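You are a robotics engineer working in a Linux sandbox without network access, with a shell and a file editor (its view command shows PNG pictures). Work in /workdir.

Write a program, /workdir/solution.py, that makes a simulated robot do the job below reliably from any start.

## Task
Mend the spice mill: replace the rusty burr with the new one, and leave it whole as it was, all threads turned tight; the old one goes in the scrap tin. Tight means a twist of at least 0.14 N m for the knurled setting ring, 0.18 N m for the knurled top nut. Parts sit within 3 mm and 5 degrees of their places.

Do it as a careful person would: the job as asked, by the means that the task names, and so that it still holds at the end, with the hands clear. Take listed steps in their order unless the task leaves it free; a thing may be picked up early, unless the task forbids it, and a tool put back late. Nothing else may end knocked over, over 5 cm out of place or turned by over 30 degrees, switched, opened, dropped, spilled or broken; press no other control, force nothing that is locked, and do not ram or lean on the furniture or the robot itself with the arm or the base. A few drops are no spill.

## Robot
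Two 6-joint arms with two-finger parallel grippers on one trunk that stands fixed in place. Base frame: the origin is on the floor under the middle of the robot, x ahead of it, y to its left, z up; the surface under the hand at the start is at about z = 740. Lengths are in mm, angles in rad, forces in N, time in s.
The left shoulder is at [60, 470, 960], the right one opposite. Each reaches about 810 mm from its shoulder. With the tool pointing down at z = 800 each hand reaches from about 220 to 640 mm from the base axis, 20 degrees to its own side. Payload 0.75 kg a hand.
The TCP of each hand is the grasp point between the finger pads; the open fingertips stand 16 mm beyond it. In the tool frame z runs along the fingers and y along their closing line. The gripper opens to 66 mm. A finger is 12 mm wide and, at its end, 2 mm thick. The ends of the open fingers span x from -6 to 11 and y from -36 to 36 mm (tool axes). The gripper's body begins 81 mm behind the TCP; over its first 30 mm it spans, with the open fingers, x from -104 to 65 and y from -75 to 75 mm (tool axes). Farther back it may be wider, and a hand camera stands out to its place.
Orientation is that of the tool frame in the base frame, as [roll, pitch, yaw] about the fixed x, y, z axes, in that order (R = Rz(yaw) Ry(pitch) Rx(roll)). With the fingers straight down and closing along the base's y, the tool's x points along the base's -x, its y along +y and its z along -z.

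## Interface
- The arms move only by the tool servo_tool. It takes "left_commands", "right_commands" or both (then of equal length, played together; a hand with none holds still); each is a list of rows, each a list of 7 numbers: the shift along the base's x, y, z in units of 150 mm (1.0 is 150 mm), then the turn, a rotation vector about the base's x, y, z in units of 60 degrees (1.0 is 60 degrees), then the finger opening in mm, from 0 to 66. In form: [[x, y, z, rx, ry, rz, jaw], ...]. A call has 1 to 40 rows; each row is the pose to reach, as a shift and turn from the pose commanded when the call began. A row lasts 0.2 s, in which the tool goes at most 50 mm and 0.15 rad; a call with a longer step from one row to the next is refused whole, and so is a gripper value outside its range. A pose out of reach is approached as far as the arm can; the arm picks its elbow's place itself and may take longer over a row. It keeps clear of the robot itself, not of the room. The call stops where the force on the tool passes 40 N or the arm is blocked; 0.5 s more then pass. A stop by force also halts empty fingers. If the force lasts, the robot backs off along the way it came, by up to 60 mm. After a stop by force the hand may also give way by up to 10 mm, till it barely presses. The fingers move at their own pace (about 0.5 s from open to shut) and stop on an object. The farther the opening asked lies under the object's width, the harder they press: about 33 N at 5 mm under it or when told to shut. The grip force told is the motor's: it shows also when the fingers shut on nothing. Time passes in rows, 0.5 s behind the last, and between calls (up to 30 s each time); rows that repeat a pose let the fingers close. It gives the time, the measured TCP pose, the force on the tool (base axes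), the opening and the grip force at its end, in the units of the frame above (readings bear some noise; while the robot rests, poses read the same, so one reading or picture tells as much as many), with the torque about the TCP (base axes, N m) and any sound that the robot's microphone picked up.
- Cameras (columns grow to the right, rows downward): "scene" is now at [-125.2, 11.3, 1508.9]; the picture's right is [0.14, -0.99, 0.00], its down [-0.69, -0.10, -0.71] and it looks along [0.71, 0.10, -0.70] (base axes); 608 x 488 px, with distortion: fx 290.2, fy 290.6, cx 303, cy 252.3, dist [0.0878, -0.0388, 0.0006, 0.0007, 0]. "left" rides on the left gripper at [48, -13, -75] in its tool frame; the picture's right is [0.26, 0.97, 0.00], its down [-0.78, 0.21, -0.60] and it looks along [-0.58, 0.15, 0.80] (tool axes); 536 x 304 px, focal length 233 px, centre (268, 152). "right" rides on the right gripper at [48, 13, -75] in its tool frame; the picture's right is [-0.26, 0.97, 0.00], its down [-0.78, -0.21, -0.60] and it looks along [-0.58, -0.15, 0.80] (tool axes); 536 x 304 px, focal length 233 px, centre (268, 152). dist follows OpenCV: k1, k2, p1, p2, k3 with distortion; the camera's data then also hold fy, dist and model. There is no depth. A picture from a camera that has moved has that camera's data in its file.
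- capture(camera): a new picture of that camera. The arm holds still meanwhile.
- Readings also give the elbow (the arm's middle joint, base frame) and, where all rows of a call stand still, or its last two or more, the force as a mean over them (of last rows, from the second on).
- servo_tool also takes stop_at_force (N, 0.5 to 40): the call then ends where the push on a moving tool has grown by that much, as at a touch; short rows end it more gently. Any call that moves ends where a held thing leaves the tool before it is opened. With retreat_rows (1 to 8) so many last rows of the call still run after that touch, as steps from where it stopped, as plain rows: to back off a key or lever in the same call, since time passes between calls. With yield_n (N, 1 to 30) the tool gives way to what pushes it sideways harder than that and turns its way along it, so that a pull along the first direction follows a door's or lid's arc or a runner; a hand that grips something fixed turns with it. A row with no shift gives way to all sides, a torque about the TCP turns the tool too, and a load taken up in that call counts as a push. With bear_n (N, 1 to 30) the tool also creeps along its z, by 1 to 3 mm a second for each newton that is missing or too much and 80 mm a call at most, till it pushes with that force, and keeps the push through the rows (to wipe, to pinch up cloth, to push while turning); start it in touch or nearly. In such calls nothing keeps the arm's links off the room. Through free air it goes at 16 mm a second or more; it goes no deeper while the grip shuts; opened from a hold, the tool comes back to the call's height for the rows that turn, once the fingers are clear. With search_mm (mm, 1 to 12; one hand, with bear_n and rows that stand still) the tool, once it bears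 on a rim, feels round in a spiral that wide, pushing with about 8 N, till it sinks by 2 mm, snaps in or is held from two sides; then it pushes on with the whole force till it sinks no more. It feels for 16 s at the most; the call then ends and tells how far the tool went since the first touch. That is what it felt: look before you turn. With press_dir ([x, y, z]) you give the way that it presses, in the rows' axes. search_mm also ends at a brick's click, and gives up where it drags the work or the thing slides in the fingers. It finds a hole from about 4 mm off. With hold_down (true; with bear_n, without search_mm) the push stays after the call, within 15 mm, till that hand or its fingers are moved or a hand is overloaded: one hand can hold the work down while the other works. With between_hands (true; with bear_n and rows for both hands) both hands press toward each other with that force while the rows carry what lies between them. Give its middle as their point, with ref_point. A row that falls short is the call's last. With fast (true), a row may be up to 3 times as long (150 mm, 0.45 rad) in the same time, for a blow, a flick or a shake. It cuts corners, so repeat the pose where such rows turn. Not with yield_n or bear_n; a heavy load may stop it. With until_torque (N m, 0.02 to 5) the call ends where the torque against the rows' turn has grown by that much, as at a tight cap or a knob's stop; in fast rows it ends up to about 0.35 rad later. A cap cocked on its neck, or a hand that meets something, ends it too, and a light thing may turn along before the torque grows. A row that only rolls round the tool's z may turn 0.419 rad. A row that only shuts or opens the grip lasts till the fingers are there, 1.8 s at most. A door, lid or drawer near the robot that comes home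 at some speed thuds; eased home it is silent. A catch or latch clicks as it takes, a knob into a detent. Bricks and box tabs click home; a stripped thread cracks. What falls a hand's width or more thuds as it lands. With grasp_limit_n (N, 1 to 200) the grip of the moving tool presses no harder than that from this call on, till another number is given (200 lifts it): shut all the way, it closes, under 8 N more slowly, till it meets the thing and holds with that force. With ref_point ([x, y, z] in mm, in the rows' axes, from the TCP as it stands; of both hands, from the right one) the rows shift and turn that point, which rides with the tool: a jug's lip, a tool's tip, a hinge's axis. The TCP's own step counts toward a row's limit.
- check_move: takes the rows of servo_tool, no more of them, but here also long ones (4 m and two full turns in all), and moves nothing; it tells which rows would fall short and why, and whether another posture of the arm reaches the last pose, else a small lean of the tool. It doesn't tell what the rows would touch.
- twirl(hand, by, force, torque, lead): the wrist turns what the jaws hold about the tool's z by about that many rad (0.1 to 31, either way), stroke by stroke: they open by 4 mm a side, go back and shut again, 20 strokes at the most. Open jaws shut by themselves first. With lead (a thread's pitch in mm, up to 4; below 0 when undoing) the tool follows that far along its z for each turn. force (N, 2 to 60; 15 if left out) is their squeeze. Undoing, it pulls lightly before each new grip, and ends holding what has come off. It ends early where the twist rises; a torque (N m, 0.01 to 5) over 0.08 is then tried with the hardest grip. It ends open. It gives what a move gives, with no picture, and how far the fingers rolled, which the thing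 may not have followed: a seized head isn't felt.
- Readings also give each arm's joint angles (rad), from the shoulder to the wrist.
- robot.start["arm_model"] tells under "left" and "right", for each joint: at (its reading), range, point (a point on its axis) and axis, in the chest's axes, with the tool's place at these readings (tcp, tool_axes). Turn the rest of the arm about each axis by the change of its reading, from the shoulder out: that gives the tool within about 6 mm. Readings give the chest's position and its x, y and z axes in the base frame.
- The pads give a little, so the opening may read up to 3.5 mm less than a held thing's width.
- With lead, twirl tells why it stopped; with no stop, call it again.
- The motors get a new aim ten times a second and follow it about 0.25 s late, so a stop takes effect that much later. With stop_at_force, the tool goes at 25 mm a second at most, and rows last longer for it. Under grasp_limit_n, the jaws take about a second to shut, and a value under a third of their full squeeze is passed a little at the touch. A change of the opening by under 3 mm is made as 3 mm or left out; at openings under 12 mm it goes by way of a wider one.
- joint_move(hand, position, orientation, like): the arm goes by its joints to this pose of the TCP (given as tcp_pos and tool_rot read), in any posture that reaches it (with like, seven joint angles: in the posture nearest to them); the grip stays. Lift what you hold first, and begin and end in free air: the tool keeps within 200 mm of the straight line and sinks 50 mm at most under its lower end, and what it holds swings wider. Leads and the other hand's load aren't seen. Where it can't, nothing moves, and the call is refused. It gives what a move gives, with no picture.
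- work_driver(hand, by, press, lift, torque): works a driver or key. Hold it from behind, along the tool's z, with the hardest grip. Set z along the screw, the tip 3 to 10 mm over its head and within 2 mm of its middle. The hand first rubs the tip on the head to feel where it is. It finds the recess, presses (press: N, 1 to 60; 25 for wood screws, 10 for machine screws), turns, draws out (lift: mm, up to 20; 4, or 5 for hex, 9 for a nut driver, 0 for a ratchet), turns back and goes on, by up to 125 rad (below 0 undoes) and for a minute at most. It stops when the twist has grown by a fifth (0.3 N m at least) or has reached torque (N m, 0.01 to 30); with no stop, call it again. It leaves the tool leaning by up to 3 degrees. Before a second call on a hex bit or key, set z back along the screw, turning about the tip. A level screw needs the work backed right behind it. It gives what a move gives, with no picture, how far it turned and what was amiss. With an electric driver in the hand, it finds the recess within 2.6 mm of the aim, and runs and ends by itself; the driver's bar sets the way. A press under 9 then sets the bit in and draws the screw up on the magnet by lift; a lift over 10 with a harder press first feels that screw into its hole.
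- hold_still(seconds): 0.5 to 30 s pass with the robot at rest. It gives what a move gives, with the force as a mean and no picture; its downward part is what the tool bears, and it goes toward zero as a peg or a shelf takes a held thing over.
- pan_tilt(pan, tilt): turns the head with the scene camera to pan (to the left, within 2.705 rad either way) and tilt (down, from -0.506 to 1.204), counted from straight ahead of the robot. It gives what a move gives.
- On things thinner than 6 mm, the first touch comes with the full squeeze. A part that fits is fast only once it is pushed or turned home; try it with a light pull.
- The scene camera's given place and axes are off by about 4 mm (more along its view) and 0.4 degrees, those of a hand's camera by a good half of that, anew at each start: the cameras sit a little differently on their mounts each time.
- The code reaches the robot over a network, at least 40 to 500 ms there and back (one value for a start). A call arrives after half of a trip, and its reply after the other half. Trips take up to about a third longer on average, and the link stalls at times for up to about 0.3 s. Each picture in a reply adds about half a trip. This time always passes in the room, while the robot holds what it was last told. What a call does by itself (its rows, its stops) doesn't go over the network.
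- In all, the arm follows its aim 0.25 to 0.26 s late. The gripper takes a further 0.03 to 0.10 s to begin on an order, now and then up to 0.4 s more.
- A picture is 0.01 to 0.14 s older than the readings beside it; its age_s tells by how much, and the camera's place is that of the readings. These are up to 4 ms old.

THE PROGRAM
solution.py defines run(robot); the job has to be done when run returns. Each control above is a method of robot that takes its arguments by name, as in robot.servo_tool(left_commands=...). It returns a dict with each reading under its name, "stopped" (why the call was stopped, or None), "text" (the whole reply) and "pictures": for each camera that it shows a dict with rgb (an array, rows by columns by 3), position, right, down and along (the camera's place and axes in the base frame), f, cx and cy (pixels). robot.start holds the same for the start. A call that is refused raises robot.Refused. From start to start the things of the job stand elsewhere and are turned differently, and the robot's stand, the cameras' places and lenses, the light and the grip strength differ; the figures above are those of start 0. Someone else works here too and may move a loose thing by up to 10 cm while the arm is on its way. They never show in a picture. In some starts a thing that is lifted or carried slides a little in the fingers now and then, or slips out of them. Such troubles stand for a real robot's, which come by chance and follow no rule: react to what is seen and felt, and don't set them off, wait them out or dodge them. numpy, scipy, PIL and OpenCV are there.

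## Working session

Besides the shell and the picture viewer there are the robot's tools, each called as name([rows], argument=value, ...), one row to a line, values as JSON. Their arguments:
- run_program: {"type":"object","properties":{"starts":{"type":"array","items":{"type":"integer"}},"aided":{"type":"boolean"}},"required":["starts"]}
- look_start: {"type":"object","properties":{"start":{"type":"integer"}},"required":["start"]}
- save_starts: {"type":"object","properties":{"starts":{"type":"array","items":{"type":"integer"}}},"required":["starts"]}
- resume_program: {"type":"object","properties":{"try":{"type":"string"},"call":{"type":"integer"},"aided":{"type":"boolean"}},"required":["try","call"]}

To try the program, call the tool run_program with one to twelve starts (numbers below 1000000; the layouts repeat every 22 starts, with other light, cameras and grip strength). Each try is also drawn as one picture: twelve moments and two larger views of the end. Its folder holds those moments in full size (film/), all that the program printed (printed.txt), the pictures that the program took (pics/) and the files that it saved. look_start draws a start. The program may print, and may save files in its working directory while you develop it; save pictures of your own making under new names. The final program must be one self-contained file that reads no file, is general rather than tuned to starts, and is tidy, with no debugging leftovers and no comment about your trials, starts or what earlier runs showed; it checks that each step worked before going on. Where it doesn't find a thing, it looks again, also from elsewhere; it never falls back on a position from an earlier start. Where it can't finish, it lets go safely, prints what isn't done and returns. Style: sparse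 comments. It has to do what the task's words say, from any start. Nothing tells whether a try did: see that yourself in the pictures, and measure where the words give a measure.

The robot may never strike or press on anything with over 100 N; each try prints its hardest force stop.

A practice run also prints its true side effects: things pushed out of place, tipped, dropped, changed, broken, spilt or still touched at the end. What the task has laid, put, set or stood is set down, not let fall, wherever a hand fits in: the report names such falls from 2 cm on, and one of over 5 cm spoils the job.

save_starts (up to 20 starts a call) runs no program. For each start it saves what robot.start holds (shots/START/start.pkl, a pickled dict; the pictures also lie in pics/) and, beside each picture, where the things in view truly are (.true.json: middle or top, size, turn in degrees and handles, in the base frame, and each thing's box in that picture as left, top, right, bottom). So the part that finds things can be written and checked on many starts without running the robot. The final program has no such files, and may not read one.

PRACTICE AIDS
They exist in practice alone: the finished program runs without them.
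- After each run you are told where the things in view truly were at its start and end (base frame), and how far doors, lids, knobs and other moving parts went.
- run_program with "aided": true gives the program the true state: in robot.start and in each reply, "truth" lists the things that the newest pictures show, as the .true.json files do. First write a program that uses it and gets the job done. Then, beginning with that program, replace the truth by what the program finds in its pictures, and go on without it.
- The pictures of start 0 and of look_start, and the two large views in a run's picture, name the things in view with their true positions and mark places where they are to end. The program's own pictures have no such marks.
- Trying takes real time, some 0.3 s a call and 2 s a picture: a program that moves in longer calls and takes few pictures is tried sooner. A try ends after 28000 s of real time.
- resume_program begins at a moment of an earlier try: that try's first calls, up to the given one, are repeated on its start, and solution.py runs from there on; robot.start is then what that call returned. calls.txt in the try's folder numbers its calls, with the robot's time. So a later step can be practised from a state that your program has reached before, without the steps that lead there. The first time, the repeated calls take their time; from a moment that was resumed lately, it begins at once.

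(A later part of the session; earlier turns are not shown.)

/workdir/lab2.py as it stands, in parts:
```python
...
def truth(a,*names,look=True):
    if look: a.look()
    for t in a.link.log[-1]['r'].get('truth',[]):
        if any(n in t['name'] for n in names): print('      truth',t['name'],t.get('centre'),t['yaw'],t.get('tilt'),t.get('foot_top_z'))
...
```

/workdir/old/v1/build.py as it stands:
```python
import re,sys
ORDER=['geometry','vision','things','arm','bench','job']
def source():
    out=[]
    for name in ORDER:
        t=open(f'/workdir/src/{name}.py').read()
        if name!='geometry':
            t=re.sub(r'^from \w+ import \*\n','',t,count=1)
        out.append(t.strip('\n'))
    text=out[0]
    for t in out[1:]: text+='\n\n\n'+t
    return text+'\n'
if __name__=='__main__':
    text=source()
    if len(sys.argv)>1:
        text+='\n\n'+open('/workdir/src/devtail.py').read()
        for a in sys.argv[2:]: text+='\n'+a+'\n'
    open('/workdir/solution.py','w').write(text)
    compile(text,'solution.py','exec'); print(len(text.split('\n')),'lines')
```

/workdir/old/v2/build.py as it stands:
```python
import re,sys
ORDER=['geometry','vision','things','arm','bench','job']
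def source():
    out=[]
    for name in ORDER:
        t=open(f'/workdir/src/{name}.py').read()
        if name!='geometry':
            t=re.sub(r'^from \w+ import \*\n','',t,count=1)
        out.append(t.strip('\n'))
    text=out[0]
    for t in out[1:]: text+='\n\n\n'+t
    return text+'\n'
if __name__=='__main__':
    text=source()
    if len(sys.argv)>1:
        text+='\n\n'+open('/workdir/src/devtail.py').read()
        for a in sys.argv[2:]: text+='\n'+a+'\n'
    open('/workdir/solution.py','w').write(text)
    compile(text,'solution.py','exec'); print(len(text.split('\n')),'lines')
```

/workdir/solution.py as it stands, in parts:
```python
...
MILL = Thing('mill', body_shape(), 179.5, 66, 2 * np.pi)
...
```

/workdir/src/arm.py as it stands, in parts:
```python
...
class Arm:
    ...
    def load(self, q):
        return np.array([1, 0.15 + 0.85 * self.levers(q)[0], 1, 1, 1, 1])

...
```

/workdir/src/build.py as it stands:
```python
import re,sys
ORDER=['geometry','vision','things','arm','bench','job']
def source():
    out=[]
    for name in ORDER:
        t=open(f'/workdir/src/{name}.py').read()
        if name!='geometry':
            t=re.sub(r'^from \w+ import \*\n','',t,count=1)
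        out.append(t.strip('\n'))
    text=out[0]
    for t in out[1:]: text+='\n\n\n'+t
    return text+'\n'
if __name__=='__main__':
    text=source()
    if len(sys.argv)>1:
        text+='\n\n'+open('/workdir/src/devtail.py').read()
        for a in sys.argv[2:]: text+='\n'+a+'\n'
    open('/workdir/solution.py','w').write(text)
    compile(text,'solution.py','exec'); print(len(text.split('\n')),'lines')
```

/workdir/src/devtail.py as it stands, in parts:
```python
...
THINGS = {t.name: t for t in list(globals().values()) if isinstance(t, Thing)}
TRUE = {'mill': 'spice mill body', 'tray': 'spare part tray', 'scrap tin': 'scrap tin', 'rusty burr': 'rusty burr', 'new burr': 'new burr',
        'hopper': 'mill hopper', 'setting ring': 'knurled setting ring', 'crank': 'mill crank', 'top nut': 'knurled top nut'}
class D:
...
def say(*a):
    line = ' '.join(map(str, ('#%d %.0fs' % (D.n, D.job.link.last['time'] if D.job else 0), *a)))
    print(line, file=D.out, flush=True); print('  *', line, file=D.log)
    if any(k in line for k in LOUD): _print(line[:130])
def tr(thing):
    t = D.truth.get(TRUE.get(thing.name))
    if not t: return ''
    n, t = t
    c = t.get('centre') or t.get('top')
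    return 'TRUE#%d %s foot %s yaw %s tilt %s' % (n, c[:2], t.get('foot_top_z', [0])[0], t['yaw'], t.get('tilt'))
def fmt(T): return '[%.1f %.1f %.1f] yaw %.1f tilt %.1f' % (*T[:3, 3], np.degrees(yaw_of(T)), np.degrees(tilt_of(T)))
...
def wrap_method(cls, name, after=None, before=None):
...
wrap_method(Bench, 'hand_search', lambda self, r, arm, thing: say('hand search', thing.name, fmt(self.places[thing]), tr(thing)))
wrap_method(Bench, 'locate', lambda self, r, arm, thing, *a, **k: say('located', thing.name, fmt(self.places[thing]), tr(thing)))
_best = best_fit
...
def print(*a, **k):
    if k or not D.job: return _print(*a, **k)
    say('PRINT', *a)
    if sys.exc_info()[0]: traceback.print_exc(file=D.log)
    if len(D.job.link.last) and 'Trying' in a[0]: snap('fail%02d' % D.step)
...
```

```bash
cd /workdir/src; cat _slips.py; ls /workdir/runs | awk -F_ '{print $1}' | sort | uniq -c | tail -12; for r in 024 025 026 027; do python _slips.py $r; done 2>&1 | cut -c1-220 | head -60
```

```text
import glob,re,sys
for d in sorted(glob.glob('/workdir/runs/0[1-9][0-9]_start*')):
    if int(d.split('/')[-1][:3])<int(sys.argv[1]): continue
    try: L=[l for l in open(d+'/log.txt')]
    except: continue
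    calls=[(i,l) for i,l in enumerate(L) if re.match(r'\d+ ',l)]
    for k,(i,l) in enumerate(calls):
        if 'left the tool' in l:
            f=lambda l: re.sub(r'\s+',' ',l).replace('[ ','[')
            g=lambda l: (re.search(r'^\d+ [\d.]+',l).group(0), re.search(r' [lr] (\d+)',l).group(1), re.search(r'p \[[^\]]*\]',f(l)).group(0))
            # find grip call
            j=k-1
            op=lambda l: float(re.search(r' o ([\d.]+)',l).group(1))
            side=l.split()[3]
            prev=[c for c in calls[:k] if c[1].split()[3]==side and 'servo' in c[1]]
            w=op(prev[-1][1]); j=len(prev)-1
            while j>0 and abs(op(prev[j-1][1])-w)<3: j-=1
            nxt=[x for x in L[i:i+80] if 'FOUND' in x or 'hand search' in x]
            print(d.split('/')[-1], 'grip',g(prev[j][1]), 'last',g(prev[-1][1])[2], 'slip',g(l), re.search(r'row (\d+)',l).group(0), 'thud' if 'thud' in l else '', re.sub(r'.*(search|FOUND)','',nxt[0].strip()).replace(' 740.0','')[:100] if nxt else '')
      1 016
      1 017
      1 018
      1 019
      4 020
     10 021
      6 022
      1 023
      1 024
      1 025
      1 026
     12 027
027_start19 grip ('558 973.1', '2', 'p [319.5 36. 761.1]') last p [319.5 36. 761.1] slip ('559 974.2', '8', 'p [318.6 36.3 818.6]') row 3   crank [304.4 48.9] yaw -142.4 tilt 0.0 TRUE#565 [329.0, 68.0] foot yaw -144.0 ti
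027_start19 grip ('586 1015.1', '2', 'p [304.1 48.4 759.4]') last p [304.1 48.4 759.4] slip ('587 1016.6', '8', 'p [304. 47.7 858.5]') row 4   crank [299.4 53.8] yaw -145.4 tilt 0.0 TRUE#593 [326.0, 69.0] foot yaw -147.0
027_start23 grip ('312 592.8', '2', 'p [392.3 -67.9 782.6]') last p [392.3 -67.9 782.6] slip ('313 594.6', '8', 'p [392.9 -68. 889.7]') row 4   new burr [393.1 -68.0 744.0] yaw -7.6 tilt 0.0 TRUE#319 [388.0, -67.0] foot 
027_start23 grip ('474 877.0', '2', 'p [349.1 240.6 760.3]') last p [349.1 240.6 760.3] slip ('475 878.6', '8', 'p [350.5 239.7 858.4]') row 4   crank [353.0 235.0] yaw -69.6 tilt 0.0 TRUE#481 [336.0, 270.0] foot yaw -70
027_start23 grip ('522 964.8', '2', 'p [539.6 293.9 759.5]') last p [539.2 293.3 962. ] slip ('524 970.3', '25', 'p [515.9 235.5 962.5]') row 8 thud  top nut [490.9 268.1] yaw 140.1 tilt 0.0 TRUE#529 [488.0, 265.0] foot 
027_start23 grip ('573 1065.3', '2', 'p [483.9 306.7 759.1]') last p [381.5 291.6 781.8] slip ('590 1114.7', '6', 'p [382.6 290.8 766.2]') row 4   top nut [393.8 312.0] yaw 135.1 tilt 0.0 TRUE#596 [393.0, 308.0] foot yaw
027_start24 grip ('155 277.3', '2', 'p [560.1 236.3 909.6]') last p [452.1 382.4 963.6] slip ('160 283.7', '9', 'p [454.6 381.6 823.8]') row 7 thud  crank [494.4 356.1] yaw -33.2 tilt 0.0 TRUE#166 [453.0, 370.0] foot yaw
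027_start24 grip ('436 702.5', '2', 'p [435.7 103.7 760.3]') last p [435.7 103.7 760.3] slip ('437 704.0', '8', 'p [435.8 104. 884.7]') row 5   setting ring [432.0 106.4] yaw 74.8 tilt 0.0 TRUE#443 [422.0, 100.0] foot ya
027_start29 grip ('127 235.4', '2', 'p [396.9 27.8 924.2]') last p [397.9 27.3 957.2] slip ('133 247.9', '25', 'p [431.4 213.8 958.8]') row 22 thud  top nut [361.4 100.8] yaw 95.8 tilt 0.0 TRUE#144 [355.0, 99.0] foot yaw
027_start19 grip ('558 973.1', '2', 'p [319.5 36. 761.1]') last p [319.5 36. 761.1] slip ('559 974.2', '8', 'p [318.6 36.3 818.6]') row 3   crank [304.4 48.9] yaw -142.4 tilt 0.0 TRUE#565 [329.0, 68.0] foot yaw -144.0 ti
027_start19 grip ('586 1015.1', '2', 'p [304.1 48.4 759.4]') last p [304.1 48.4 759.4] slip ('587 1016.6', '8', 'p [304. 47.7 858.5]') row 4   crank [299.4 53.8] yaw -145.4 tilt 0.0 TRUE#593 [326.0, 69.0] foot yaw -147.0
027_start23 grip ('312 592.8', '2', 'p [392.3 -67.9 782.6]') last p [392.3 -67.9 782.6] slip ('313 594.6', '8', 'p [392.9 -68. 889.7]') row 4   new burr [393.1 -68.0 744.0] yaw -7.6 tilt 0.0 TRUE#319 [388.0, -67.0] foot 
027_start23 grip ('474 877.0', '2', 'p [349.1 240.6 760.3]') last p [349.1 240.6 760.3] slip ('475 878.6', '8', 'p [350.5 239.7 858.4]') row 4   crank [353.0 235.0] yaw -69.6 tilt 0.0 TRUE#481 [336.0, 270.0] foot yaw -70
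027_start23 grip ('522 964.8', '2', 'p [539.6 293.9 759.5]') last p [539.2 293.3 962. ] slip ('524 970.3', '25', 'p [515.9 235.5 962.5]') row 8 thud  top nut [490.9 268.1] yaw 140.1 tilt 0.0 TRUE#529 [488.0, 265.0] foot 
027_start23 grip ('573 1065.3', '2', 'p [483.9 306.7 759.1]') last p [381.5 291.6 781.8] slip ('590 1114.7', '6', 'p [382.6 290.8 766.2]') row 4   top nut [393.8 312.0] yaw 135.1 tilt 0.0 TRUE#596 [393.0, 308.0] foot yaw
027_start24 grip ('155 277.3', '2', 'p [560.1 236.3 909.6]') last p [452.1 382.4 963.6] slip ('160 283.7', '9', 'p [454.6 381.6 823.8]') row 7 thud  crank [494.4 356.1] yaw -33.2 tilt 0.0 TRUE#166 [453.0, 370.0] foot yaw
027_start24 grip ('436 702.5', '2', 'p [435.7 103.7 760.3]') last p [435.7 103.7 760.3] slip ('437 704.0', '8', 'p [435.8 104. 884.7]') row 5   setting ring [432.0 106.4] yaw 74.8 tilt 0.0 TRUE#443 [422.0, 100.0] foot ya
027_start29 grip ('127 235.4', '2', 'p [396.9 27.8 924.2]') last p [397.9 27.3 957.2] slip ('133 247.9', '25', 'p [431.4 213.8 958.8]') row 22 thud  top nut [361.4 100.8] yaw 95.8 tilt 0.0 TRUE#144 [355.0, 99.0] foot yaw
027_start19 grip ('558 973.1', '2', 'p [319.5 36. 761.1]') last p [319.5 36. 761.1] slip ('559 974.2', '8', 'p [318.6 36.3 818.6]') row 3   crank [304.4 48.9] yaw -142.4 tilt 0.0 TRUE#565 [329.0, 68.0] foot yaw -144.0 ti
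027_start19 grip ('586 1015.1', '2', 'p [304.1 48.4 759.4]') last p [304.1 48.4 759.4] slip ('587 1016.6', '8', 'p [304. 47.7 858.5]') row 4   crank [299.4 53.8] yaw -145.4 tilt 0.0 TRUE#593 [326.0, 69.0] foot yaw -147.0
027_start23 grip ('312 592.8', '2', 'p [392.3 -67.9 782.6]') last p [392.3 -67.9 782.6] slip ('313 594.6', '8', 'p [392.9 -68. 889.7]') row 4   new burr [393.1 -68.0 744.0] yaw -7.6 tilt 0.0 TRUE#319 [388.0, -67.0] foot 
027_start23 grip ('474 877.0', '2', 'p [349.1 240.6 760.3]') last p [349.1 240.6 760.3] slip ('475 878.6', '8', 'p [350.5 239.7 858.4]') row 4   crank [353.0 235.0] yaw -69.6 tilt 0.0 TRUE#481 [336.0, 270.0] foot yaw -70
027_start23 grip ('522 964.8', '2', 'p [539.6 293.9 759.5]') last p [539.2 293.3 962. ] slip ('524 970.3', '25', 'p [515.9 235.5 962.5]') row 8 thud  top nut [490.9 268.1] yaw 140.1 tilt 0.0 TRUE#529 [488.0, 265.0] foot 
027_start23 grip ('573 1065.3', '2', 'p [483.9 306.7 759.1]') last p [381.5 291.6 781.8] slip ('590 1114.7', '6', 'p [382.6 290.8 766.2]') row 4   top nut [393.8 312.0] yaw 135.1 tilt 0.0 TRUE#596 [393.0, 308.0] foot yaw
027_start24 grip ('155 277.3', '2', 'p [560.1 236.3 909.6]') last p [452.1 382.4 963.6] slip ('160 283.7', '9', 'p [454.6 381.6 823.8]') row 7 thud  crank [494.4 356.1] yaw -33.2 tilt 0.0 TRUE#166 [453.0, 370.0] foot yaw
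027_start24 grip ('436 702.5', '2', 'p [435.7 103.7 760.3]') last p [435.7 103.7 760.3] slip ('437 704.0', '8', 'p [435.8 104. 884.7]') row 5   setting ring [432.0 106.4] yaw 74.8 tilt 0.0 TRUE#443 [422.0, 100.0] foot ya
027_start29 grip ('127 235.4', '2', 'p [396.9 27.8 924.2]') last p [397.9 27.3 957.2] slip ('133 247.9', '25', 'p [431.4 213.8 958.8]') row 22 thud  top nut [361.4 100.8] yaw 95.8 tilt 0.0 TRUE#144 [355.0, 99.0] foot yaw
027_start19 grip ('558 973.1', '2', 'p [319.5 36. 761.1]') last p [319.5 36. 761.1] slip ('559 974.2', '8', 'p [318.6 36.3 818.6]') row 3   crank [304.4 48.9] yaw -142.4 tilt 0.0 TRUE#565 [329.0, 68.0] foot yaw -144.0 ti
027_start19 grip ('586 1015.1', '2', 'p [304.1 48.4 759.4]') last p [304.1 48.4 759.4] slip ('587 1016.6', '8', 'p [304. 47.7 858.5]') row 4   crank [299.4 53.8] yaw -145.4 tilt 0.0 TRUE#593 [326.0, 69.0] foot yaw -147.0
027_start23 grip ('312 592.8', '2', 'p [392.3 -67.9 782.6]') last p [392.3 -67.9 782.6] slip ('313 594.6', '8', 'p [392.9 -68. 889.7]') row 4   new burr [393.1 -68.0 744.0] yaw -7.6 tilt 0.0 TRUE#319 [388.0, -67.0] foot 
027_start23 grip ('474 877.0', '2', 'p [349.1 240.6 760.3]') last p [349.1 240.6 760.3] slip ('475 878.6', '8', 'p [350.5 239.7 858.4]') row 4   crank [353.0 235.0] yaw -69.6 tilt 0.0 TRUE#481 [336.0, 270.0] foot yaw -70
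027_start23 grip ('522 964.8', '2', 'p [539.6 293.9 759.5]') last p [539.2 293.3 962. ] slip ('524 970.3', '25', 'p [515.9 235.5 962.5]') row 8 thud  top nut [490.9 268.1] yaw 140.1 tilt 0.0 TRUE#529 [488.0, 265.0] foot 
027_start23 grip ('573 1065.3', '2', 'p [483.9 306.7 759.1]') last p [381.5 291.6 781.8] slip ('590 1114.7', '6', 'p [382.6 290.8 766.2]') row 4   top nut [393.8 312.0] yaw 135.1 tilt 0.0 TRUE#596 [393.0, 308.0] foot yaw
027_start24 grip ('155 277.3', '2', 'p [560.1 236.3 909.6]') last p [452.1 382.4 963.6] slip ('160 283.7', '9', 'p [454.6 381.6 823.8]') row 7 thud  crank [494.4 356.1] yaw -33.2 tilt 0.0 TRUE#166 [453.0, 370.0] foot yaw
027_start24 grip ('436 702.5', '2', 'p [435.7 103.7 760.3]') last p [435.7 103.7 760.3] slip ('437 704.0', '8', 'p [435.8 104. 884.7]') row 5   setting ring [432.0 106.4] yaw 74.8 tilt 0.0 TRUE#443 [422.0, 100.0] foot ya
027_start29 grip ('127 235.4', '2', 'p [396.9 27.8 924.2]') last p [397.9 27.3 957.2] slip ('133 247.9', '25', 'p [431.4 213.8 958.8]') row 22 thud  top nut [361.4 100.8] yaw 95.8 tilt 0.0 TRUE#144 [355.0, 99.0] foot yaw
```

```bash
cd /workdir/src; cat replay.py _y6.py _t9.py vf.py vp.py devkit.py lg.sh; ls /workdir/shots | tr '\n' ' '; ls /workdir/runs/027_start23 | head -80 | tr '\n' ' '
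```

```text
from vf import *
import job, bench, arm as armmod, things, vision, geometry, types
THINGS={t.name:t for t in vars(things).values() if isinstance(t,Thing)}
CL={}
for m in (geometry,vision,things,armmod,bench,job):
    CL.update({k:v for k,v in vars(m).items() if isinstance(v,type)})
class U(pickle.Unpickler):
    def persistent_load(s,k): return {'thing':THINGS.get(k[1]),'class':CL.get(k[1]),'robot':None}[k[0]]
def snap(run,tag,i=0): return U(open(sorted(glob.glob(run+'/snap_*_%s.pkl'%tag))[i],'rb')).load()
def relook(J,arm,run,n,moves):
    m=[m for m in moves if m['n']<n and m['side']==arm.side][-1]
    arm.q=m['q']; J.link.last[arm.side+'_opening']=66
    J.link.capture=lambda cam: load_pic(run,n)
    return arm.look()
from replay import *
from job import *
base=TONES[TAN].copy()
def go(run,con,withburr,depths):
    TONES[TAN]=base if con is None else TONES[WOOD]+con
    n0,J=snap(run,'step01'); moves=pickle.load(open(run+'/moves.pkl','rb')); arm=J.right
    ns=[f[0] for f in pickle.load(open(run+'/fits.pkl','rb')) if f[0]>n0][:8]
    S=Survey(arm,J.places[TRAY],(6,6,.3,.001,.001,.15)); out=[]
    model=[(TRAY.shape,HERE)]+[(NEW_BURR.shape,upright(0,0,4))]*withburr
    for n in ns:
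        pic=relook(J,arm,run,n,moves)
        T,spread=S.expect(pic.q); radius,swing=3*np.sqrt(np.diag(spread)[[0,5]])+(2,0); dz=np.sqrt(spread[2,2])
        fit=best_of(best_fit(pic,model,moved(pic.camera@T,dz=k*dz),4*spread,radius,min(swing,np.pi/4),J.others(pic,TRAY,arm)) for k in ((0,-.8,.8) if depths and dz>3 else (0,)))
        ok=fit.likeness>.4 and S.add(pic.q,fit); out.append('%d%s'%(100*fit.share,'' if ok else '!'))
    return '%s m%.0f z%.1f'%(' '.join(out),S.misfit,arm.errors[14])
for run in sorted(glob.glob('/workdir/runs/027_start*')):
    if 'start20' in run: continue
    t=[l for l in open(run+'/out.txt') if 'mount' in l][0].split('[')[1].split(']')[0].split()[2]
    print(run[-2:],'touch z',t,' | '.join(go(run,*a) for a in [(None,0,0),((.8,-.25,.06),0,1),((.8,-.25,.06),1,0),((.8,-.25,.06),1,1)]),flush=True)
from vf import *
from bench import *
class R:
    class Refused(Exception): pass
for s in range(22):
    R.start=pickle.load(open(f'/workdir/shots/{s}/start.pkl','rb')); b=Bench(R); pic=Picture(R.start['pictures']['scene']); T=truth0(s); out=[]
    for th,name in ((MILL,'spice mill body'),(TRAY,'spare part tray'),(TIN,'scrap tin')):
        t0=time.time()
        fit=best_fit(pic,b.model(th),upright(540,60,TABLE),np.diag([8,8,.1,.001,.001,.3])**2,400,th.period/2,b.others(pic,th),(3,2,2))
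        P=pic.camera@fit.pose; t=T.get(name); c=t and (t.get('centre') or t.get('top'))
        if fit.likeness>0.5: b.places[th]=upright(P[0,3],P[1,3],TABLE,yaw_of(P))
        out.append('%s %.2f d %3.0f dyaw %4.0f %.1fs'%(th.name,fit.likeness,norm(P[:2,3]-c[:2]) if t else -1,np.degrees(wrap(yaw_of(P)-np.radians(t['yaw']),th.period)) if t else 0,time.time()-t0))
    print(s,' | '.join(out))
run='/workdir/runs/020_start5'
F={n:(cam,fit) for n,cam,fit,m,o in pickle.load(open(run+'/fits.pkl','rb'))}
p=load_pic(run,34); p.camera=F[34][0]; t0=time.time()
fit=best_fit(p,b.model(MILL),upright(422,101,740,1),np.diag([30,30,20,.05,.05,1])**2,99,np.pi); P=p.camera@fit.pose; print(fit.likeness,P[:3,3],np.degrees(yaw_of(P)),time.time()-t0)
import sys,os
from devkit import *
def load_pic(run,n):
    calls=[int(l.split()[0]) for l in open(run+'/calls.txt') if 'capture' in l]
    files=sorted(glob.glob(run+'/pics/*.png'),key=lambda f:int(os.path.basename(f).split('_')[0]))
    f=files[calls.index(n)-len(calls)]
    d=json.load(open(f[:-4]+'.json')); d['rgb']=cv2.imread(f)[...,::-1].copy()
    return Picture(d)
def shp(b,x):
    s=Shape(); s.bands,s.boxes=b,x; return s
if __name__=='__main__':
    run=glob.glob('/workdir/runs/%s*'%sys.argv[1])[0]; lo,hi=int(sys.argv[2]),int(sys.argv[3]); half=int(sys.argv[4]) if len(sys.argv)>4 else 100
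    ims=[]
    for n,cam,fit,model,others in pickle.load(open(run+'/fits.pkl','rb')):
        if not lo<=n<=hi: continue
        pic=load_pic(run,n); model=[(shp(b,x),at) for b,x,at in model]; others=[(shp(b,x),at) for b,x,at in others]
        if fit:
            uv=outline(pic,model,fit[0],others)[1]
            ims.append(label(crop(pic,[uv],uv.mean(0) if len(uv) else pic.centre,half,max(1,int(round(200/half))),flip=False),'%d %.2f'%(n,fit[1])))
        else: ims.append(label(crop(pic,[],pic.centre,half,max(1,int(round(200/half))),flip=False),'%d none'%n))
    grid(ims,min(4,len(ims)))
from vf import *
run=glob.glob('/workdir/runs/%s*'%sys.argv[1])[0]
ims=[]
for n in map(int,sys.argv[2:]):
    p=load_pic(run,n)
    ims.append(label(np.ascontiguousarray(show(p.rgb,S=2)[::-1,::-1][:, 200:880] if p.size[0]==536 else show(p.rgb,S=2)[300:908,270:950]),str(n)))
grid(ims,min(3,len(ims)))
import sys,glob,json,pickle,time
sys.path.insert(0,'/workdir/src')
from things import *
np.set_printoptions(precision=2,suppress=True,linewidth=180)
def show(rgb,ptsets=(),S=3,g=0.7):
    im=cv2.resize((255*(rgb[...,::-1]/255.)**g).astype(np.uint8),None,fx=S,fy=S,interpolation=cv2.INTER_CUBIC)
    cols=[(0,255,0),(255,0,255),(255,255,0),(0,0,255),(0,255,255),(255,128,0)]
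    for i,P in enumerate(ptsets):
        for u in P:
            if np.all(np.abs(u)<5000): cv2.circle(im,(int((u[0]+.5)*S),int((u[1]+.5)*S)),1,cols[i%6],-1)
    return im
def crop(pic,ptsets,centre,half=100,S=4,g=0.7,flip=True):
    im=show(pic.rgb,ptsets,S,g); im=np.pad(im,((half*S,half*S),(half*S,half*S),(0,0)))
    c=(np.clip(centre,0,pic.size-1).astype(int)+half)*S
    im=im[c[1]-half*S:c[1]+half*S,c[0]-half*S:c[0]+half*S]
    return np.ascontiguousarray(im[::-1,::-1] if flip else im)
def grid(ims,cols,out='/workdir/tmp/m.png'):
    ims=list(ims); h=max(i.shape[0] for i in ims); w=max(i.shape[1] for i in ims)
    ims=[np.pad(i,((0,h-i.shape[0]),(0,w-i.shape[1]),(0,0))) for i in ims]
    while len(ims)%cols: ims.append(ims[0]*0)
    cv2.imwrite(out,np.vstack([np.hstack(ims[i:i+cols]) for i in range(0,len(ims),cols)]))
def label(im,t):
    im=np.ascontiguousarray(im); cv2.putText(im,t,(4,14),0,0.5,(0,0,0),3); cv2.putText(im,t,(4,14),0,0.5,(0,255,255)); return im
def truth0(s):
    T={}
    for c in ['scene','left','right']:
        for th in json.load(open(f'/workdir/shots/{s%22}/pics/000_{c}.true.json'))['things']: T[th['name']]=th
    return T
#!/bin/bash
# lg.sh run from to
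awk -v a=$2 -v b=$3 '/^[0-9]+ /{n=$1} n>=a && n<=b' /workdir/runs/$1*/log.txt | grep -v -E '^    (fit|sight)|captu' | sed -E "s/servo //; s/  */ /g; s/\[ /[/g; s/; the commanded pose is now the measured one//; s/stopped in row ([0-9]+) \((left|right) hand\)/STOP\1/; s/the (left|right) tool went since the first touch/went/; s/\{'bear_n[^}]*\}/SEARCH/; s/\{'until_torque[^}]*\}/UT/; s/joint . 0 \{'hand': '[a-z]*'\}/anchor/; s/ tilt 0.0//; s/stops so far[^N]*N//; s/it sank and bears again, or is held from two sides/sank/" | cut -c1-${4:-190}
0 1 10 11 12 13 14 15 16 17 18 19 2 20 21 3 4 5 6 7 8 9 calls.txt film film.png fits.pkl log.txt moves.pkl out.txt pics printed.txt snap_0000_step00.pkl snap_0005_step01.pkl snap_0043_step02.pkl snap_0070_step03.pkl snap_0138_grip.pkl snap_0143_step04.pkl snap_0161_grip.pkl snap_0167_step05.pkl snap_0211_grip.pkl snap_0217_step06.pkl snap_0234_grip.pkl snap_0239_step07.pkl snap_0260_grip.pkl snap_0265_step08.pkl snap_0290_grip.pkl snap_0297_step09.pkl snap_0314_fail09.pkl snap_0322_step09.pkl snap_0337_grip.pkl snap_0350_step10.pkl snap_0363_grip.pkl snap_0379_step11.pkl snap_0393_grip.pkl snap_0409_step12.pkl snap_0425_grip.pkl snap_0464_step13.pkl snap_0476_fail13.pkl snap_0484_step13.pkl snap_0495_grip.pkl snap_0512_step14.pkl snap_0525_fail14.pkl snap_0531_step14.pkl snap_0543_grip.pkl snap_0548_fail14.pkl snap_0555_grip.pkl snap_0563_step14.pkl snap_0576_grip.pkl snap_0582_fail14.pkl snap_0589_grip.pkl snap_0591_fail14.pkl snap_0599_step14.pkl snap_0611_grip.pkl snap_0616_fail14.pkl snap_0623_grip.pkl solution.py 
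```

```bash
cd /workdir/runs; ls 027_start25/pics | tail -5; cat > /workdir/src/_end.py <<'E'
import sys,glob,json,os,re
def wrapd(a,p=360): return (a+p/2)%p-p/2
for d in sorted(glob.glob('/workdir/runs/%s_start*'%sys.argv[1])):
    fs=sorted(glob.glob(d+'/pics/*.true.json'),key=lambda f:int(os.path.basename(f).split('_')[0]))
    print(d[-8:],len(fs))
E
python /workdir/src/_end.py 027; tail -30 027_start25/out.txt | cut -c1-200; /workdir/src/lg.sh 027_start25 470 600 150 | tail -75
```

```text
601_left.png
613_left.json
613_left.png
616_left.json
616_left.png
_start19 0
_start20 0
_start21 0
_start22 0
_start23 0
_start24 0
_start25 0
_start26 0
_start27 0
_start28 0
_start29 0
_start38 0
#439 757s tighten setting ring True (np.float64(0.07500000000000001),)
#439 757s screwed setting ring left 0.4
#446 766s located mill [459.9 108.6 740.0] yaw -108.6 tilt 0.0 TRUE#446 [456.0, 102.0] foot 740.0 yaw -109.0 tilt 0
#446 766s measure setting ring like 0.57 [-0.1 -0.1 140.7] yaw -0.0 tilt 0.1 TRUE#446 [457.0, 102.0] foot 878.0 yaw 44.0 tilt 0
#446 766s == step 13 put_on crank wall 1137
#451 774s located crank [344.5 245.2 740.0] yaw -100.5 tilt 0.0 TRUE#451 [351.0, 279.0] foot 740.0 yaw -102.0 tilt 0
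#459 786s grip crank shift [ 0.   -0.37 -0.96] turn [-0.11 -0.63  1.97] now [458.8 111.3 943.1] yaw -110.8 tilt 1.4 TRUE#459 [468.0, 141.0] foot 942.0 yaw -112.0 tilt 1
#459 786s held sight mill like 0.67 [459.9 108.7 739.9] yaw -108.6 tilt 0.0
#463 792s blocked at 162.1
#465 799s feel True height 151.2
#467 802s slid down crank height error 1.0 F [0.  0.3 8.8]
#474 810s located mill [459.9 108.8 740.0] yaw -108.8 tilt 0.0 TRUE#474 [456.0, 102.0] foot 740.0 yaw -109.0 tilt 0
#474 810s measure crank like 0.66 [-0.1 0.5 154.3] yaw 3.5 tilt 0.7 TRUE#474 [470.0, 141.0] foot 877.0 yaw -109.0 tilt 10
#474 810s == step 14 put_on top nut wall 1203
#479 817s located top nut [502.8 313.8 740.0] yaw 69.2 tilt 0.0 TRUE#479 [502.0, 307.0] foot 740.0 yaw 75.0 tilt 0
#486 832s grip top nut shift [-0.49  0.12  0.83] turn [ 0.08 -0.32 -0.  ] now [459.0 109.9 941.6] yaw -158.9 tilt 0.8 TRUE#486 [455.0, 104.0] foot 943.0 yaw -153.0 tilt 1
#486 832s held sight mill like 0.74 [460.1 108.7 740.1] yaw -108.8 tilt 0.0
#490 838s slid down top nut height error -2.8 F [0.5 0.  7.2]
#493 845s loose False
#540 950s tighten top nut True (np.float64(0.05000000000000001),)
#540 950s screwed top nut left 0.1
#548 960s located mill [456.9 107.1 740.0] yaw -110.5 tilt 0.0 TRUE#548 [450.0, 100.0] foot 740.0 yaw -115.0 tilt 0
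#548 960s measure top nut like 0.64 [-0.1 -0.1 161.5] yaw 0.0 tilt 0.0 TRUE#548 [451.0, 100.0] foot 901.0 yaw -177.0 tilt 0
#548 960s == step 15 straighten wall 1474
#554 967s located mill [456.7 107.4 740.0] yaw -110.5 tilt 0.0 TRUE#554 [450.0, 100.0] foot 740.0 yaw -115.0 tilt 0
#554 967s measure crank like 0.80 [0.0 0.0 150.0] yaw -9.2 tilt 0.0 TRUE#554 [472.0, 134.0] foot 890.0 yaw -122.0 tilt 0
#568 988s located mill [456.9 107.6 740.0] yaw -110.5 tilt 0.0 TRUE#568 [450.0, 100.0] foot 740.0 yaw -115.0 tilt 0
#568 988s measure crank like 0.62 [0.1 -0.1 149.9] yaw 1.3 tilt 0.0 TRUE#568 [465.0, 137.0] foot 890.0 yaw -111.0 tilt 0
#573 996s PRINT The mill is mended.
#573 996s end, wall 1532
510 884.8 l 3 p [459.6 108.8 922.2] j6 2.69 F [2.6 -2.2 0.3] Tz -0.01 o 43.9
511 886.6 l 2 p [456.8 107.9 922.1] j6 2.70 F [-1.5 1.6 0.3] Tz 0.01 o 24.5
 shut miss [2.9 1.75 1.09]
512 890.9 l 18 UT p [453.8 105.8 921.7] j6 -2.69 F [-2.1 0.1 -0.9] Tz 0.07 o 24.5
513 892.2 l 2 p [453.4 106.2 921.7] j6 -2.69 F [0. 0.8 -0.6] Tz -0.03 o 43.4
514 895.9 l 15 p [452.7 106. 922.1] j6 2.69 F [-0.1 -0.1 -0.2] Tz -0.01 o 43.4
515 897.2 l 3 p [458.7 108.9 922.3] j6 2.69 F [0. -0.2 -0.3] Tz 0.03 o 43.4
516 898.5 l 3 p [460. 109.9 922.4] j6 2.69 F [1.4 -0.7 0.3] Tz 0.0 o 43.4
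517 900.3 l 2 p [455.1 107.1 922.6] j6 2.69 F [-2.6 1.3 -0.3] Tz -0.04 o 24.5
 shut miss [4.59 2.51 -0.22]
518 906.4 l 18 UT p [454.1 105.7 921.8] j6 -2.69 F [-2.5 1.6 -0.5] Tz 0.05 o 24.5
519 907.7 l 2 p [453.6 106. 921.9] j6 -2.70 F [0.5 -0.3 0. ] Tz 0.0 o 43.4
520 911.7 l 15 p [453.3 106.5 921.8] j6 2.69 F [-0.8 0.8 -1.3] Tz -0.04 o 43.4
521 913.0 l 3 p [459.6 108.8 921.8] j6 2.69 F [1.9 -1.1 0.4] Tz 0.03 o 43.4
522 914.8 l 2 p [455.3 106.4 921.9] j6 2.69 F [-1.6 -1.1 0. ] Tz -0.03 o 24.7
 shut miss [4.39 3.27 -0.34]
523 919.9 l 18 UT p [454.7 105.6 921.3] j6 -2.69 F [-0.9 -0.7 0.9] Tz 0.05 o 24.5
524 921.4 l 2 p [454.4 105.9 921.3] j6 -2.69 F [-0.2 0.6 -1. ] Tz -0.01 o 43.4
525 925.1 l 15 p [453.9 105.8 921.3] j6 2.69 F [-0.9 -0.6 0. ] Tz -0.03 o 43.4
526 926.4 l 3 p [459. 108.7 921.4] j6 2.69 F [0.8 -1.4 0.1] Tz 0.03 o 43.4
527 928.2 l 2 p [455.3 106.5 921.6] j6 2.70 F [-2.8 0.6 0.3] Tz 0.01 o 24.7
 shut miss [4.43 3.12 -0.93]
528 933.7 l 18 UT p [454.6 105.7 920.9] j6 -2.69 F [-1.7 -0.9 0.2] Tz 0.02 o 24.7
529 935.0 l 2 p [453.9 106.3 921. ] j6 -2.69 F [-1.2 2.1 -1.4] Tz -0.01 o 43.7
530 938.8 l 15 p [453.9 106.5 921.9] j6 2.69 F [-0.4 -0.4 -0.9] Tz -0.01 o 43.7
531 940.1 l 3 p [459.1 108.5 921. ] j6 2.68 F [-1.6 0.6 0.2] Tz 0.07 o 43.7
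532 941.4 l 3 p [458.7 108.6 919.7] j6 2.68 F [-3.2 1.7 0.4] Tz 0.04 o 43.7
533 942.8 l 2 p [455.2 106.9 919.9] j6 2.68 F [-2.8 0.7 -1.1] Tz -0.06 o 25.0
 shut miss [4.51 2.78 -0.1 ]
534 944.2 l 18 UT p [456.3 106.9 919.9] j6 2.10 F [0.5 0. 2.2] Tz -0.26 o 25.0 STOP3: the torque grew by the amount asked
535 945.1 anchor p [456.2 106.9 919.9] j6 2.10 F [-0.3 -0.2 0.4] Tz -0.07 o 25.0
536 946.0 l 1 p [456.4 107. 920. ] j6 2.00 F [0.4 -0.3 -0.1] Tz 0.21 o 25.0
537 946.9 l 1 p [456.9 108.1 920. ] j6 1.89 F [1.5 -0.9 -0.2] Tz 0.18 o 24.7
538 947.8 l 1 p [457.7 108.2 919.9] j6 1.78 F [1.4 -0.6 0.1] Tz 0.24 o 24.5
539 948.6 l 1 p [458. 108.1 919.9] j6 1.68 F [1.8 -1.4 0.2] Tz 0.34 o 24.5
540 949.6 l 1 p [458.2 108.2 920.1] j6 1.57 F [1.3 -1.4 -0.7] Tz 0.4 o 24.5
 * #540 950s tighten top nut True (np.float64(0.05000000000000001),)
 * #540 950s screwed top nut left 0.1
541 950.9 l 2 p [457.4 108.9 920.2] j6 1.56 F [-2.1 1.6 -0.8] Tz -0.01 o 43.4
542 952.1 l 3 p [456.9 109.3 960. ] j6 1.54 F [-0.9 0.6 -1.1] Tz 0.01 o 43.4
543 954.5 l 8 p [457.6 108. 963.1] j6 -1.13 F [1.4 -1.5 -1. ] Tz -0.01 o 43.4
544 956.0 l 3 p [460.2 127.5 973.3] j6 -1.15 F [4.2 -2.7 0.6] Tz 0.03 o 66.0
546 958.5 l 6 p [461.4 129.2 973.8] j6 1.09 F [2.4 -2. -0.1] Tz -0.01 o 66.0
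547 959.6 l 2 p [435.8 103.8 974.1] j6 1.11 F [2.6 -3.2 0.6] Tz 0.0 o 66.0
 * #548 960s located mill [456.9 107.1 740.0] yaw -110.5 TRUE#548 [450.0, 100.0] foot 740.0 yaw -115.0 tilt 0
 * #548 960s measure top nut like 0.64 [-0.1 -0.1 161.5] yaw 0.0 TRUE#548 [451.0, 100.0] foot 901.0 yaw -177.0 tilt 0
 * #548 960s == step 15 straighten wall 1474
== step 15
549 962.2 l 6 p [435.3 104. 974.6] j6 -1.13 F [1. -0.9 -0.5] Tz 0.01 o 66.0
550 963.3 l 2 p [457. 126.2 973.5] j6 -1.14 F [-2.5 2.4 -0.7] Tz 0.01 o 66.0
552 965.8 l 6 p [459.1 123.7 973.4] j6 1.10 F [0. 0. 0.8] Tz -0.04 o 66.0
553 966.9 l 2 p [435.8 104. 974.6] j6 1.12 F [3.1 -3.1 1.4] Tz 0.04 o 66.0
 * #554 967s located mill [456.7 107.4 740.0] yaw -110.5 TRUE#554 [450.0, 100.0] foot 740.0 yaw -115.0 tilt 0
 * #554 967s measure crank like 0.80 [0.0 0.0 150.0] yaw -9.2 TRUE#554 [472.0, 134.0] foot 890.0 yaw -122.0 tilt 0
555 969.9 l 7 p [434.9 105.2 975.1] j6 -1.33 F [2.2 -2. -0.1] Tz 0.01 o 66.0
556 972.3 l 5 p [482.5 181.7 959.5] j6 -1.34 F [-2.5 1.7 -0.9] Tz 0.01 o 52.1
557 973.7 l 3 p [483.1 181.1 926. ] j6 -1.32 F [0.8 -1.2 1.9] Tz -0.04 o 52.6
558 975.0 l 3 p [482.8 181.1 925.4] j6 -1.32 F [0.3 1.1 1.1] Tz -0.01 o 52.6
559 976.3 l 3 p [483. 180.9 925.6] j6 -1.32 F [-0.7 2.5 0.3] Tz 0.02 o 52.3
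560 977.6 l 3 p [483.1 180.8 925.1] j6 -1.32 F [-0.5 2.1 -0.4] Tz 0.0 o 52.3
561 979.4 l 2 p [484.5 183.3 925.2] j6 -1.32 F [1.3 -0.8 0.4] Tz 0.03 o 20.9
562 980.7 l 2 p [483.7 183.2 925.4] j6 -1.32 F [0. 0.5 -1.1] Tz -0.02 o 51.8
563 982.0 l 3 p [482.6 182.8 959.9] j6 -1.33 F [-0.4 1. -1.2] Tz 0.03 o 51.8
564 983.9 l 5 p [455.9 124.3 977.9] j6 -1.14 F [0.9 -0.9 -1.2] Tz -0.02 o 66.0
566 986.3 l 6 p [456.8 124.2 978.9] j6 1.10 F [0.4 -0.7 -0.6] Tz -0.05 o 66.0
567 987.5 l 2 p [437.9 105.5 973.9] j6 1.11 F [0.7 -1. 0.5] Tz -0.04 o 66.0
 * #568 988s located mill [456.9 107.6 740.0] yaw -110.5 TRUE#568 [450.0, 100.0] foot 740.0 yaw -115.0 tilt 0
 * #568 988s measure crank like 0.62 [0.1 -0.1 149.9] yaw 1.3 TRUE#568 [465.0, 137.0] foot 890.0 yaw -111.0 tilt 0
569 989.2 l 1 p [437. 105.5 974.1] j6 1.11 F [0.2 0.2 0. ] Tz -0.02 o 66.0
570 990.1 l 1 p [437. 105.5 974.2] j6 1.11 F [0.9 -1.6 -0.1] Tz 0.03 o 66.0
571 994.4 l 18 p [337.9 539.7 1052.5] j6 -0.03 F [-1.6 -1.5 -1.4] Tz 0.03 o 66.0
572 995.3 r 1 p [340.6 -399.2 1054.6] j6 0.04 F [0.9 -0.6 0.3] Tz 0.02 o 66.0
573 996.3 r 1 p [340.5 -398.7 1054.5] j6 0.03 F [1.3 0.1 0.6] Tz 0.04 o 66.0
 * #573 996s PRINT The mill is mended.
 * #573 996s end, wall 1532
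```

```bash
cd /workdir; python - <<'E'
import json
d=json.load(open('shots/0/pics/000_scene.true.json'))
print({k:v for k,v in d.items() if k!='things'})
for t in d['things']: print(json.dumps(t)[:330])
E
cat runs/027_start25/printed.txt | tail; grep -h "TRUE" runs/027_start25/out.txt | grep -E "mill|hopper|nut" | cut -c1-150 | head -40
```

```text
{'time_s': 0.0}
{"name": "spice mill body", "centre": [511.0, 243.0, 826.0], "size": [132.0, 133.0, 172.0], "yaw": -152.0, "tilt": 0, "foot_top_z": [740.0, 912.0], "box": [240, 253, 280, 291]}
{"name": "new burr", "centre": [437.0, -10.0, 761.0], "size": [46.0, 46.0, 34.0], "yaw": -116.0, "tilt": 0, "foot_top_z": [744.0, 778.0], "box": [327, 292, 340, 308]}
{"name": "mill hopper", "centre": [512.0, 243.0, 850.0], "size": [104.0, 104.0, 56.0], "yaw": -152.0, "tilt": 0, "foot_top_z": [822.0, 878.0], "box": [240, 237, 274, 269]}
{"name": "mill crank", "centre": [547.0, 261.0, 907.0], "size": [103.0, 23.0, 33.0], "yaw": -152.0, "tilt": 0, "foot_top_z": [890.0, 923.0], "box": [245, 219, 260, 247]}
{"name": "knurled setting ring", "centre": [512.0, 243.0, 884.0], "size": [36.0, 36.0, 12.0], "yaw": -152.0, "tilt": 0, "foot_top_z": [878.0, 890.0], "box": [250, 242, 262, 251]}
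{"name": "knurled top nut", "centre": [512.0, 243.0, 910.0], "size": [26.0, 26.0, 18.0], "yaw": -152.0, "tilt": 0, "foot_top_z": [901.0, 920.0], "box": [251, 236, 260, 245]}
{"name": "rusty burr", "centre": [512.0, 243.0, 827.0], "size": [46.0, 46.0, 34.0], "yaw": -152.0, "tilt": 0, "foot_top_z": [810.0, 844.0]}
{"name": "scrap tin", "top": [614.0, -81.0, 744.0], "size": [114.0, 104.0], "yaw": -111.0}
{"name": "spare part tray", "centre": [437.0, -10.0, 746.0], "size": [100.0, 100.0, 12.0], "yaw": -116.0, "tilt": 0, "foot_top_z": [740.0, 752.0], "box": [313, 284, 354, 319]}
#573 996s PRINT The mill is mended.
#3 8s scene mill [461.4 108.6 740.0] yaw -110.7 tilt 0.0 TRUE#3 [456.0, 102.0] foot 740.0 yaw -109.0 tilt 0
#56 110s located mill [459.7 108.8 740.0] yaw -107.8 tilt 0.0 TRUE#56 [456.0, 102.0] foot 740.0 yaw -109.0 tilt 0
#69 130s located mill [459.7 108.9 740.0] yaw -108.1 tilt 0.0 TRUE#69 [456.0, 102.0] foot 740.0 yaw -109.0 tilt 0
#129 251s grip top nut shift [2.52 0.31 0.58] turn [0.09 1.13 0.  ] now [497.7 315.8 757.9] yaw 69.2 tilt 1.3 TRUE#129 [498.0, 308.0] foot 758.0 yaw 7
#135 258s located top nut [501.8 314.1 740.0] yaw 69.2 tilt 0.0 TRUE#135 [502.0, 307.0] foot 740.0 yaw 75.0 tilt 0
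#141 268s located mill [459.6 108.4 740.0] yaw -108.0 tilt 0.0 TRUE#141 [456.0, 102.0] foot 740.0 yaw -109.0 tilt 0
#169 306s located mill [459.9 107.8 740.0] yaw -107.9 tilt 0.0 TRUE#169 [456.0, 102.0] foot 740.0 yaw -109.0 tilt 0
#215 390s located mill [459.9 107.6 740.0] yaw -107.7 tilt 0.0 TRUE#215 [456.0, 102.0] foot 740.0 yaw -109.0 tilt 0
#229 411s grip hopper shift [ 0.65 -0.88  0.07] turn [ 0.33  0.38 -0.07] now [405.0 434.9 758.7] yaw -73.0 tilt 1.6 TRUE#229 [407.0, 429.0] foot 757.0
#234 418s located hopper [406.6 434.6 740.0] yaw -72.2 tilt 0.0 TRUE#234 [408.0, 429.0] foot 740.0 yaw -74.0 tilt 0
#241 429s located mill [460.3 108.5 740.0] yaw -107.7 tilt 0.0 TRUE#241 [456.0, 102.0] foot 740.0 yaw -109.0 tilt 0
#333 566s located mill [460.7 109.3 740.0] yaw -107.7 tilt 0.0 TRUE#333 [456.0, 102.0] foot 740.0 yaw -109.0 tilt 0
#364 618s located mill [461.0 109.4 740.0] yaw -107.7 tilt 0.0 TRUE#364 [456.0, 102.0] foot 740.0 yaw -109.0 tilt 0
#369 627s located hopper [406.6 434.5 740.0] yaw -72.8 tilt 0.0 TRUE#369 [408.0, 429.0] foot 740.0 yaw -74.0 tilt 0
#378 641s grip hopper shift [-0.01  0.37  0.37] turn [ 0.27  0.63 -0.3 ] now [459.7 109.4 896.1] yaw -108.2 tilt 0.7 TRUE#378 [455.0, 103.0] foot 897.
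#393 666s located mill [460.5 108.8 740.0] yaw -108.4 tilt 0.0 TRUE#393 [456.0, 102.0] foot 740.0 yaw -109.0 tilt 0
#393 666s measure hopper like 0.77 [0.0 0.2 81.8] yaw -0.4 tilt 0.3 TRUE#393 [456.0, 102.0] foot 822.0 yaw -110.0 tilt 0
#446 766s located mill [459.9 108.6 740.0] yaw -108.6 tilt 0.0 TRUE#446 [456.0, 102.0] foot 740.0 yaw -109.0 tilt 0
#474 810s located mill [459.9 108.8 740.0] yaw -108.8 tilt 0.0 TRUE#474 [456.0, 102.0] foot 740.0 yaw -109.0 tilt 0
#479 817s located top nut [502.8 313.8 740.0] yaw 69.2 tilt 0.0 TRUE#479 [502.0, 307.0] foot 740.0 yaw 75.0 tilt 0
#486 832s grip top nut shift [-0.49  0.12  0.83] turn [ 0.08 -0.32 -0.  ] now [459.0 109.9 941.6] yaw -158.9 tilt 0.8 TRUE#486 [455.0, 104.0] foot 943
#548 960s located mill [456.9 107.1 740.0] yaw -110.5 tilt 0.0 TRUE#548 [450.0, 100.0] foot 740.0 yaw -115.0 tilt 0
#548 960s measure top nut like 0.64 [-0.1 -0.1 161.5] yaw 0.0 tilt 0.0 TRUE#548 [451.0, 100.0] foot 901.0 yaw -177.0 tilt 0
#554 967s located mill [456.7 107.4 740.0] yaw -110.5 tilt 0.0 TRUE#554 [450.0, 100.0] foot 740.0 yaw -115.0 tilt 0
#568 988s located mill [456.9 107.6 740.0] yaw -110.5 tilt 0.0 TRUE#568 [450.0, 100.0] foot 740.0 yaw -115.0 tilt 0
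```

```bash
cd /workdir/src; python - <<'E'
t=open('devtail.py').read()
t=t.replace("""wrap_method(Bench, 'locate', lambda self, r, arm, thing, *a, **k: say('located', thing.name, fmt(self.places[thing]), tr(thing)))""",
"""def yaws():
    y = lambda k: D.truth.get(TRUE[k], (0, {'yaw': np.nan}))[1]['yaw']
    return 'rel ' + ' '.join('%s %.0f' % (k[-5:], (y(k) - y('mill') + 180) % 360 - 180) for k in ('hopper', 'setting ring', 'crank', 'top nut') if THINGS[k] in D.job.mounted)
wrap_method(Bench, 'locate', lambda self, r, arm, thing, *a, **k: say('located', thing.name, fmt(self.places[thing]), tr(thing), yaws() if thing is MILL else ''))""")
open('devtail.py','w').write(t)
E
ls /workdir/runs/027_start25/snap*step1[45]*; python build.py dev "RESUME='/workdir/runs/027_start25/snap_0548_step15.pkl'" "LOUD=('located','measure','PRINT','ERROR')"; sed -i 's/_print(line\[:130\])/_print(line[:200])/' /workdir/solution.py devtail.py
python - <<'E'
import pickle,numpy as np
s=pickle.load(open('/workdir/shots/0/start.pkl','rb'))
print(np.round(s['arm_model']['left']['range'],2).tolist())
print(np.round(s['arm_model']['left']['point'],0).tolist(), s['arm_model']['left']['tcp'])
E
```

```text
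/workdir/runs/027_start25/snap_0474_step14.pkl
/workdir/runs/027_start25/snap_0548_step15.pkl
1425 lines
[[-3.05, 3.05], [-1.82, 1.22], [0.0, 0.0], [0.03, 3.11], [-3.05, 3.05], [-1.83, 2.2], [-3.05, 3.05]]
[[60.0, 470.0, -48.0], [60.0, 470.0, 0.0], [60.0, 470.0, 0.0], [103.0, 446.0, 302.0], [278.0, 349.0, 309.0], [365.0, 300.0, 313.0], [364.0, 301.0, 208.0]] [362.1, 301.9, 113.2]
```

resume_program(try="027_start25", call=548, aided=true)

```text
start 25: the program ran to its end; ended at 997 s after 26 calls; force stops 0; side effects: none; picture: runs/028_start25/film.png
truly, at the start (base frame, mm): spice mill body middle [456.0, 102.0, 826.0], turned -109.0 degrees; new burr middle [439.0, -86.0, 761.0], turned -94.0 degrees; mill hopper middle [457.0, 102.0, 850.0], turned -109.0 degrees; mill crank middle [470.0, 140.0, 907.0], turned -109.0 degrees; knurled setting ring middle [457.0, 102.0, 884.0], turned -109.0 degrees; knurled top nut middle [457.0, 102.0, 910.0], turned -109.0 degrees; rusty burr middle [457.0, 102.0, 827.0], turned -109.0 degrees; scrap tin top [685.0, -142.0, 744.0], turned -79.0 degrees; spare part tray middle [439.0, -86.0, 746.0], turned -94.0 degrees
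truly, at the end (base frame, mm): spice mill body middle [450.0, 100.0, 826.0], turned -115.0 degrees; new burr middle [451.0, 100.0, 827.0], turned -72.0 degrees; mill hopper middle [451.0, 100.0, 850.0], turned -116.0 degrees; mill crank middle [465.0, 137.0, 907.0], turned -111.0 degrees; knurled setting ring middle [451.0, 100.0, 884.0], turned 49.0 degrees; knurled top nut middle [451.0, 100.0, 910.0], turned -166.0 degrees; rusty burr middle [687.0, -141.0, 761.0], turned -165.0 degrees; scrap tin top [685.0, -142.0, 744.0], turned -79.0 degrees; small yellow t-shirt middle [612.0, 491.0, 774.0], its own corners (two of the hem, then the upper outer ends) [[612.0, 422.0, 742.0], [612.0, 479.0, 741.0], [706.0, 520.0, 741.0], [530.0, 432.0, 745.0]], the middle of its top edge [617.0, 582.0, 741.0], 21% lying open
#554 967s located mill [456.8 107.4 740.0] yaw -110.5 tilt 0.0 TRUE#554 [450.0, 100.0] foot 740.0 yaw -115.0 tilt 0 rel opper -1  ring 153 crank -7 p nut -62
#554 967s measure crank like 0.85 [0.0 0.1 150.0] yaw -9.2 tilt 0.0 TRUE#554 [472.0, 134.0] foot 890.0 yaw -122.0 tilt 0
#569 989s located mill [456.8 107.6 740.0] yaw -110.5 tilt 0.0 TRUE#569 [450.0, 100.0] foot 740.0 yaw -115.0 tilt 0 rel opper -1  ring 164 crank 4 p nut -51
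#569 989s measure crank like 0.62 [0.0 -0.1 149.9] yaw 1.1 tilt 0.0 TRUE#569 [465.0, 137.0] foot 890.0 yaw -111.0 tilt 0
#574 997s PRINT The mill is mended.
```

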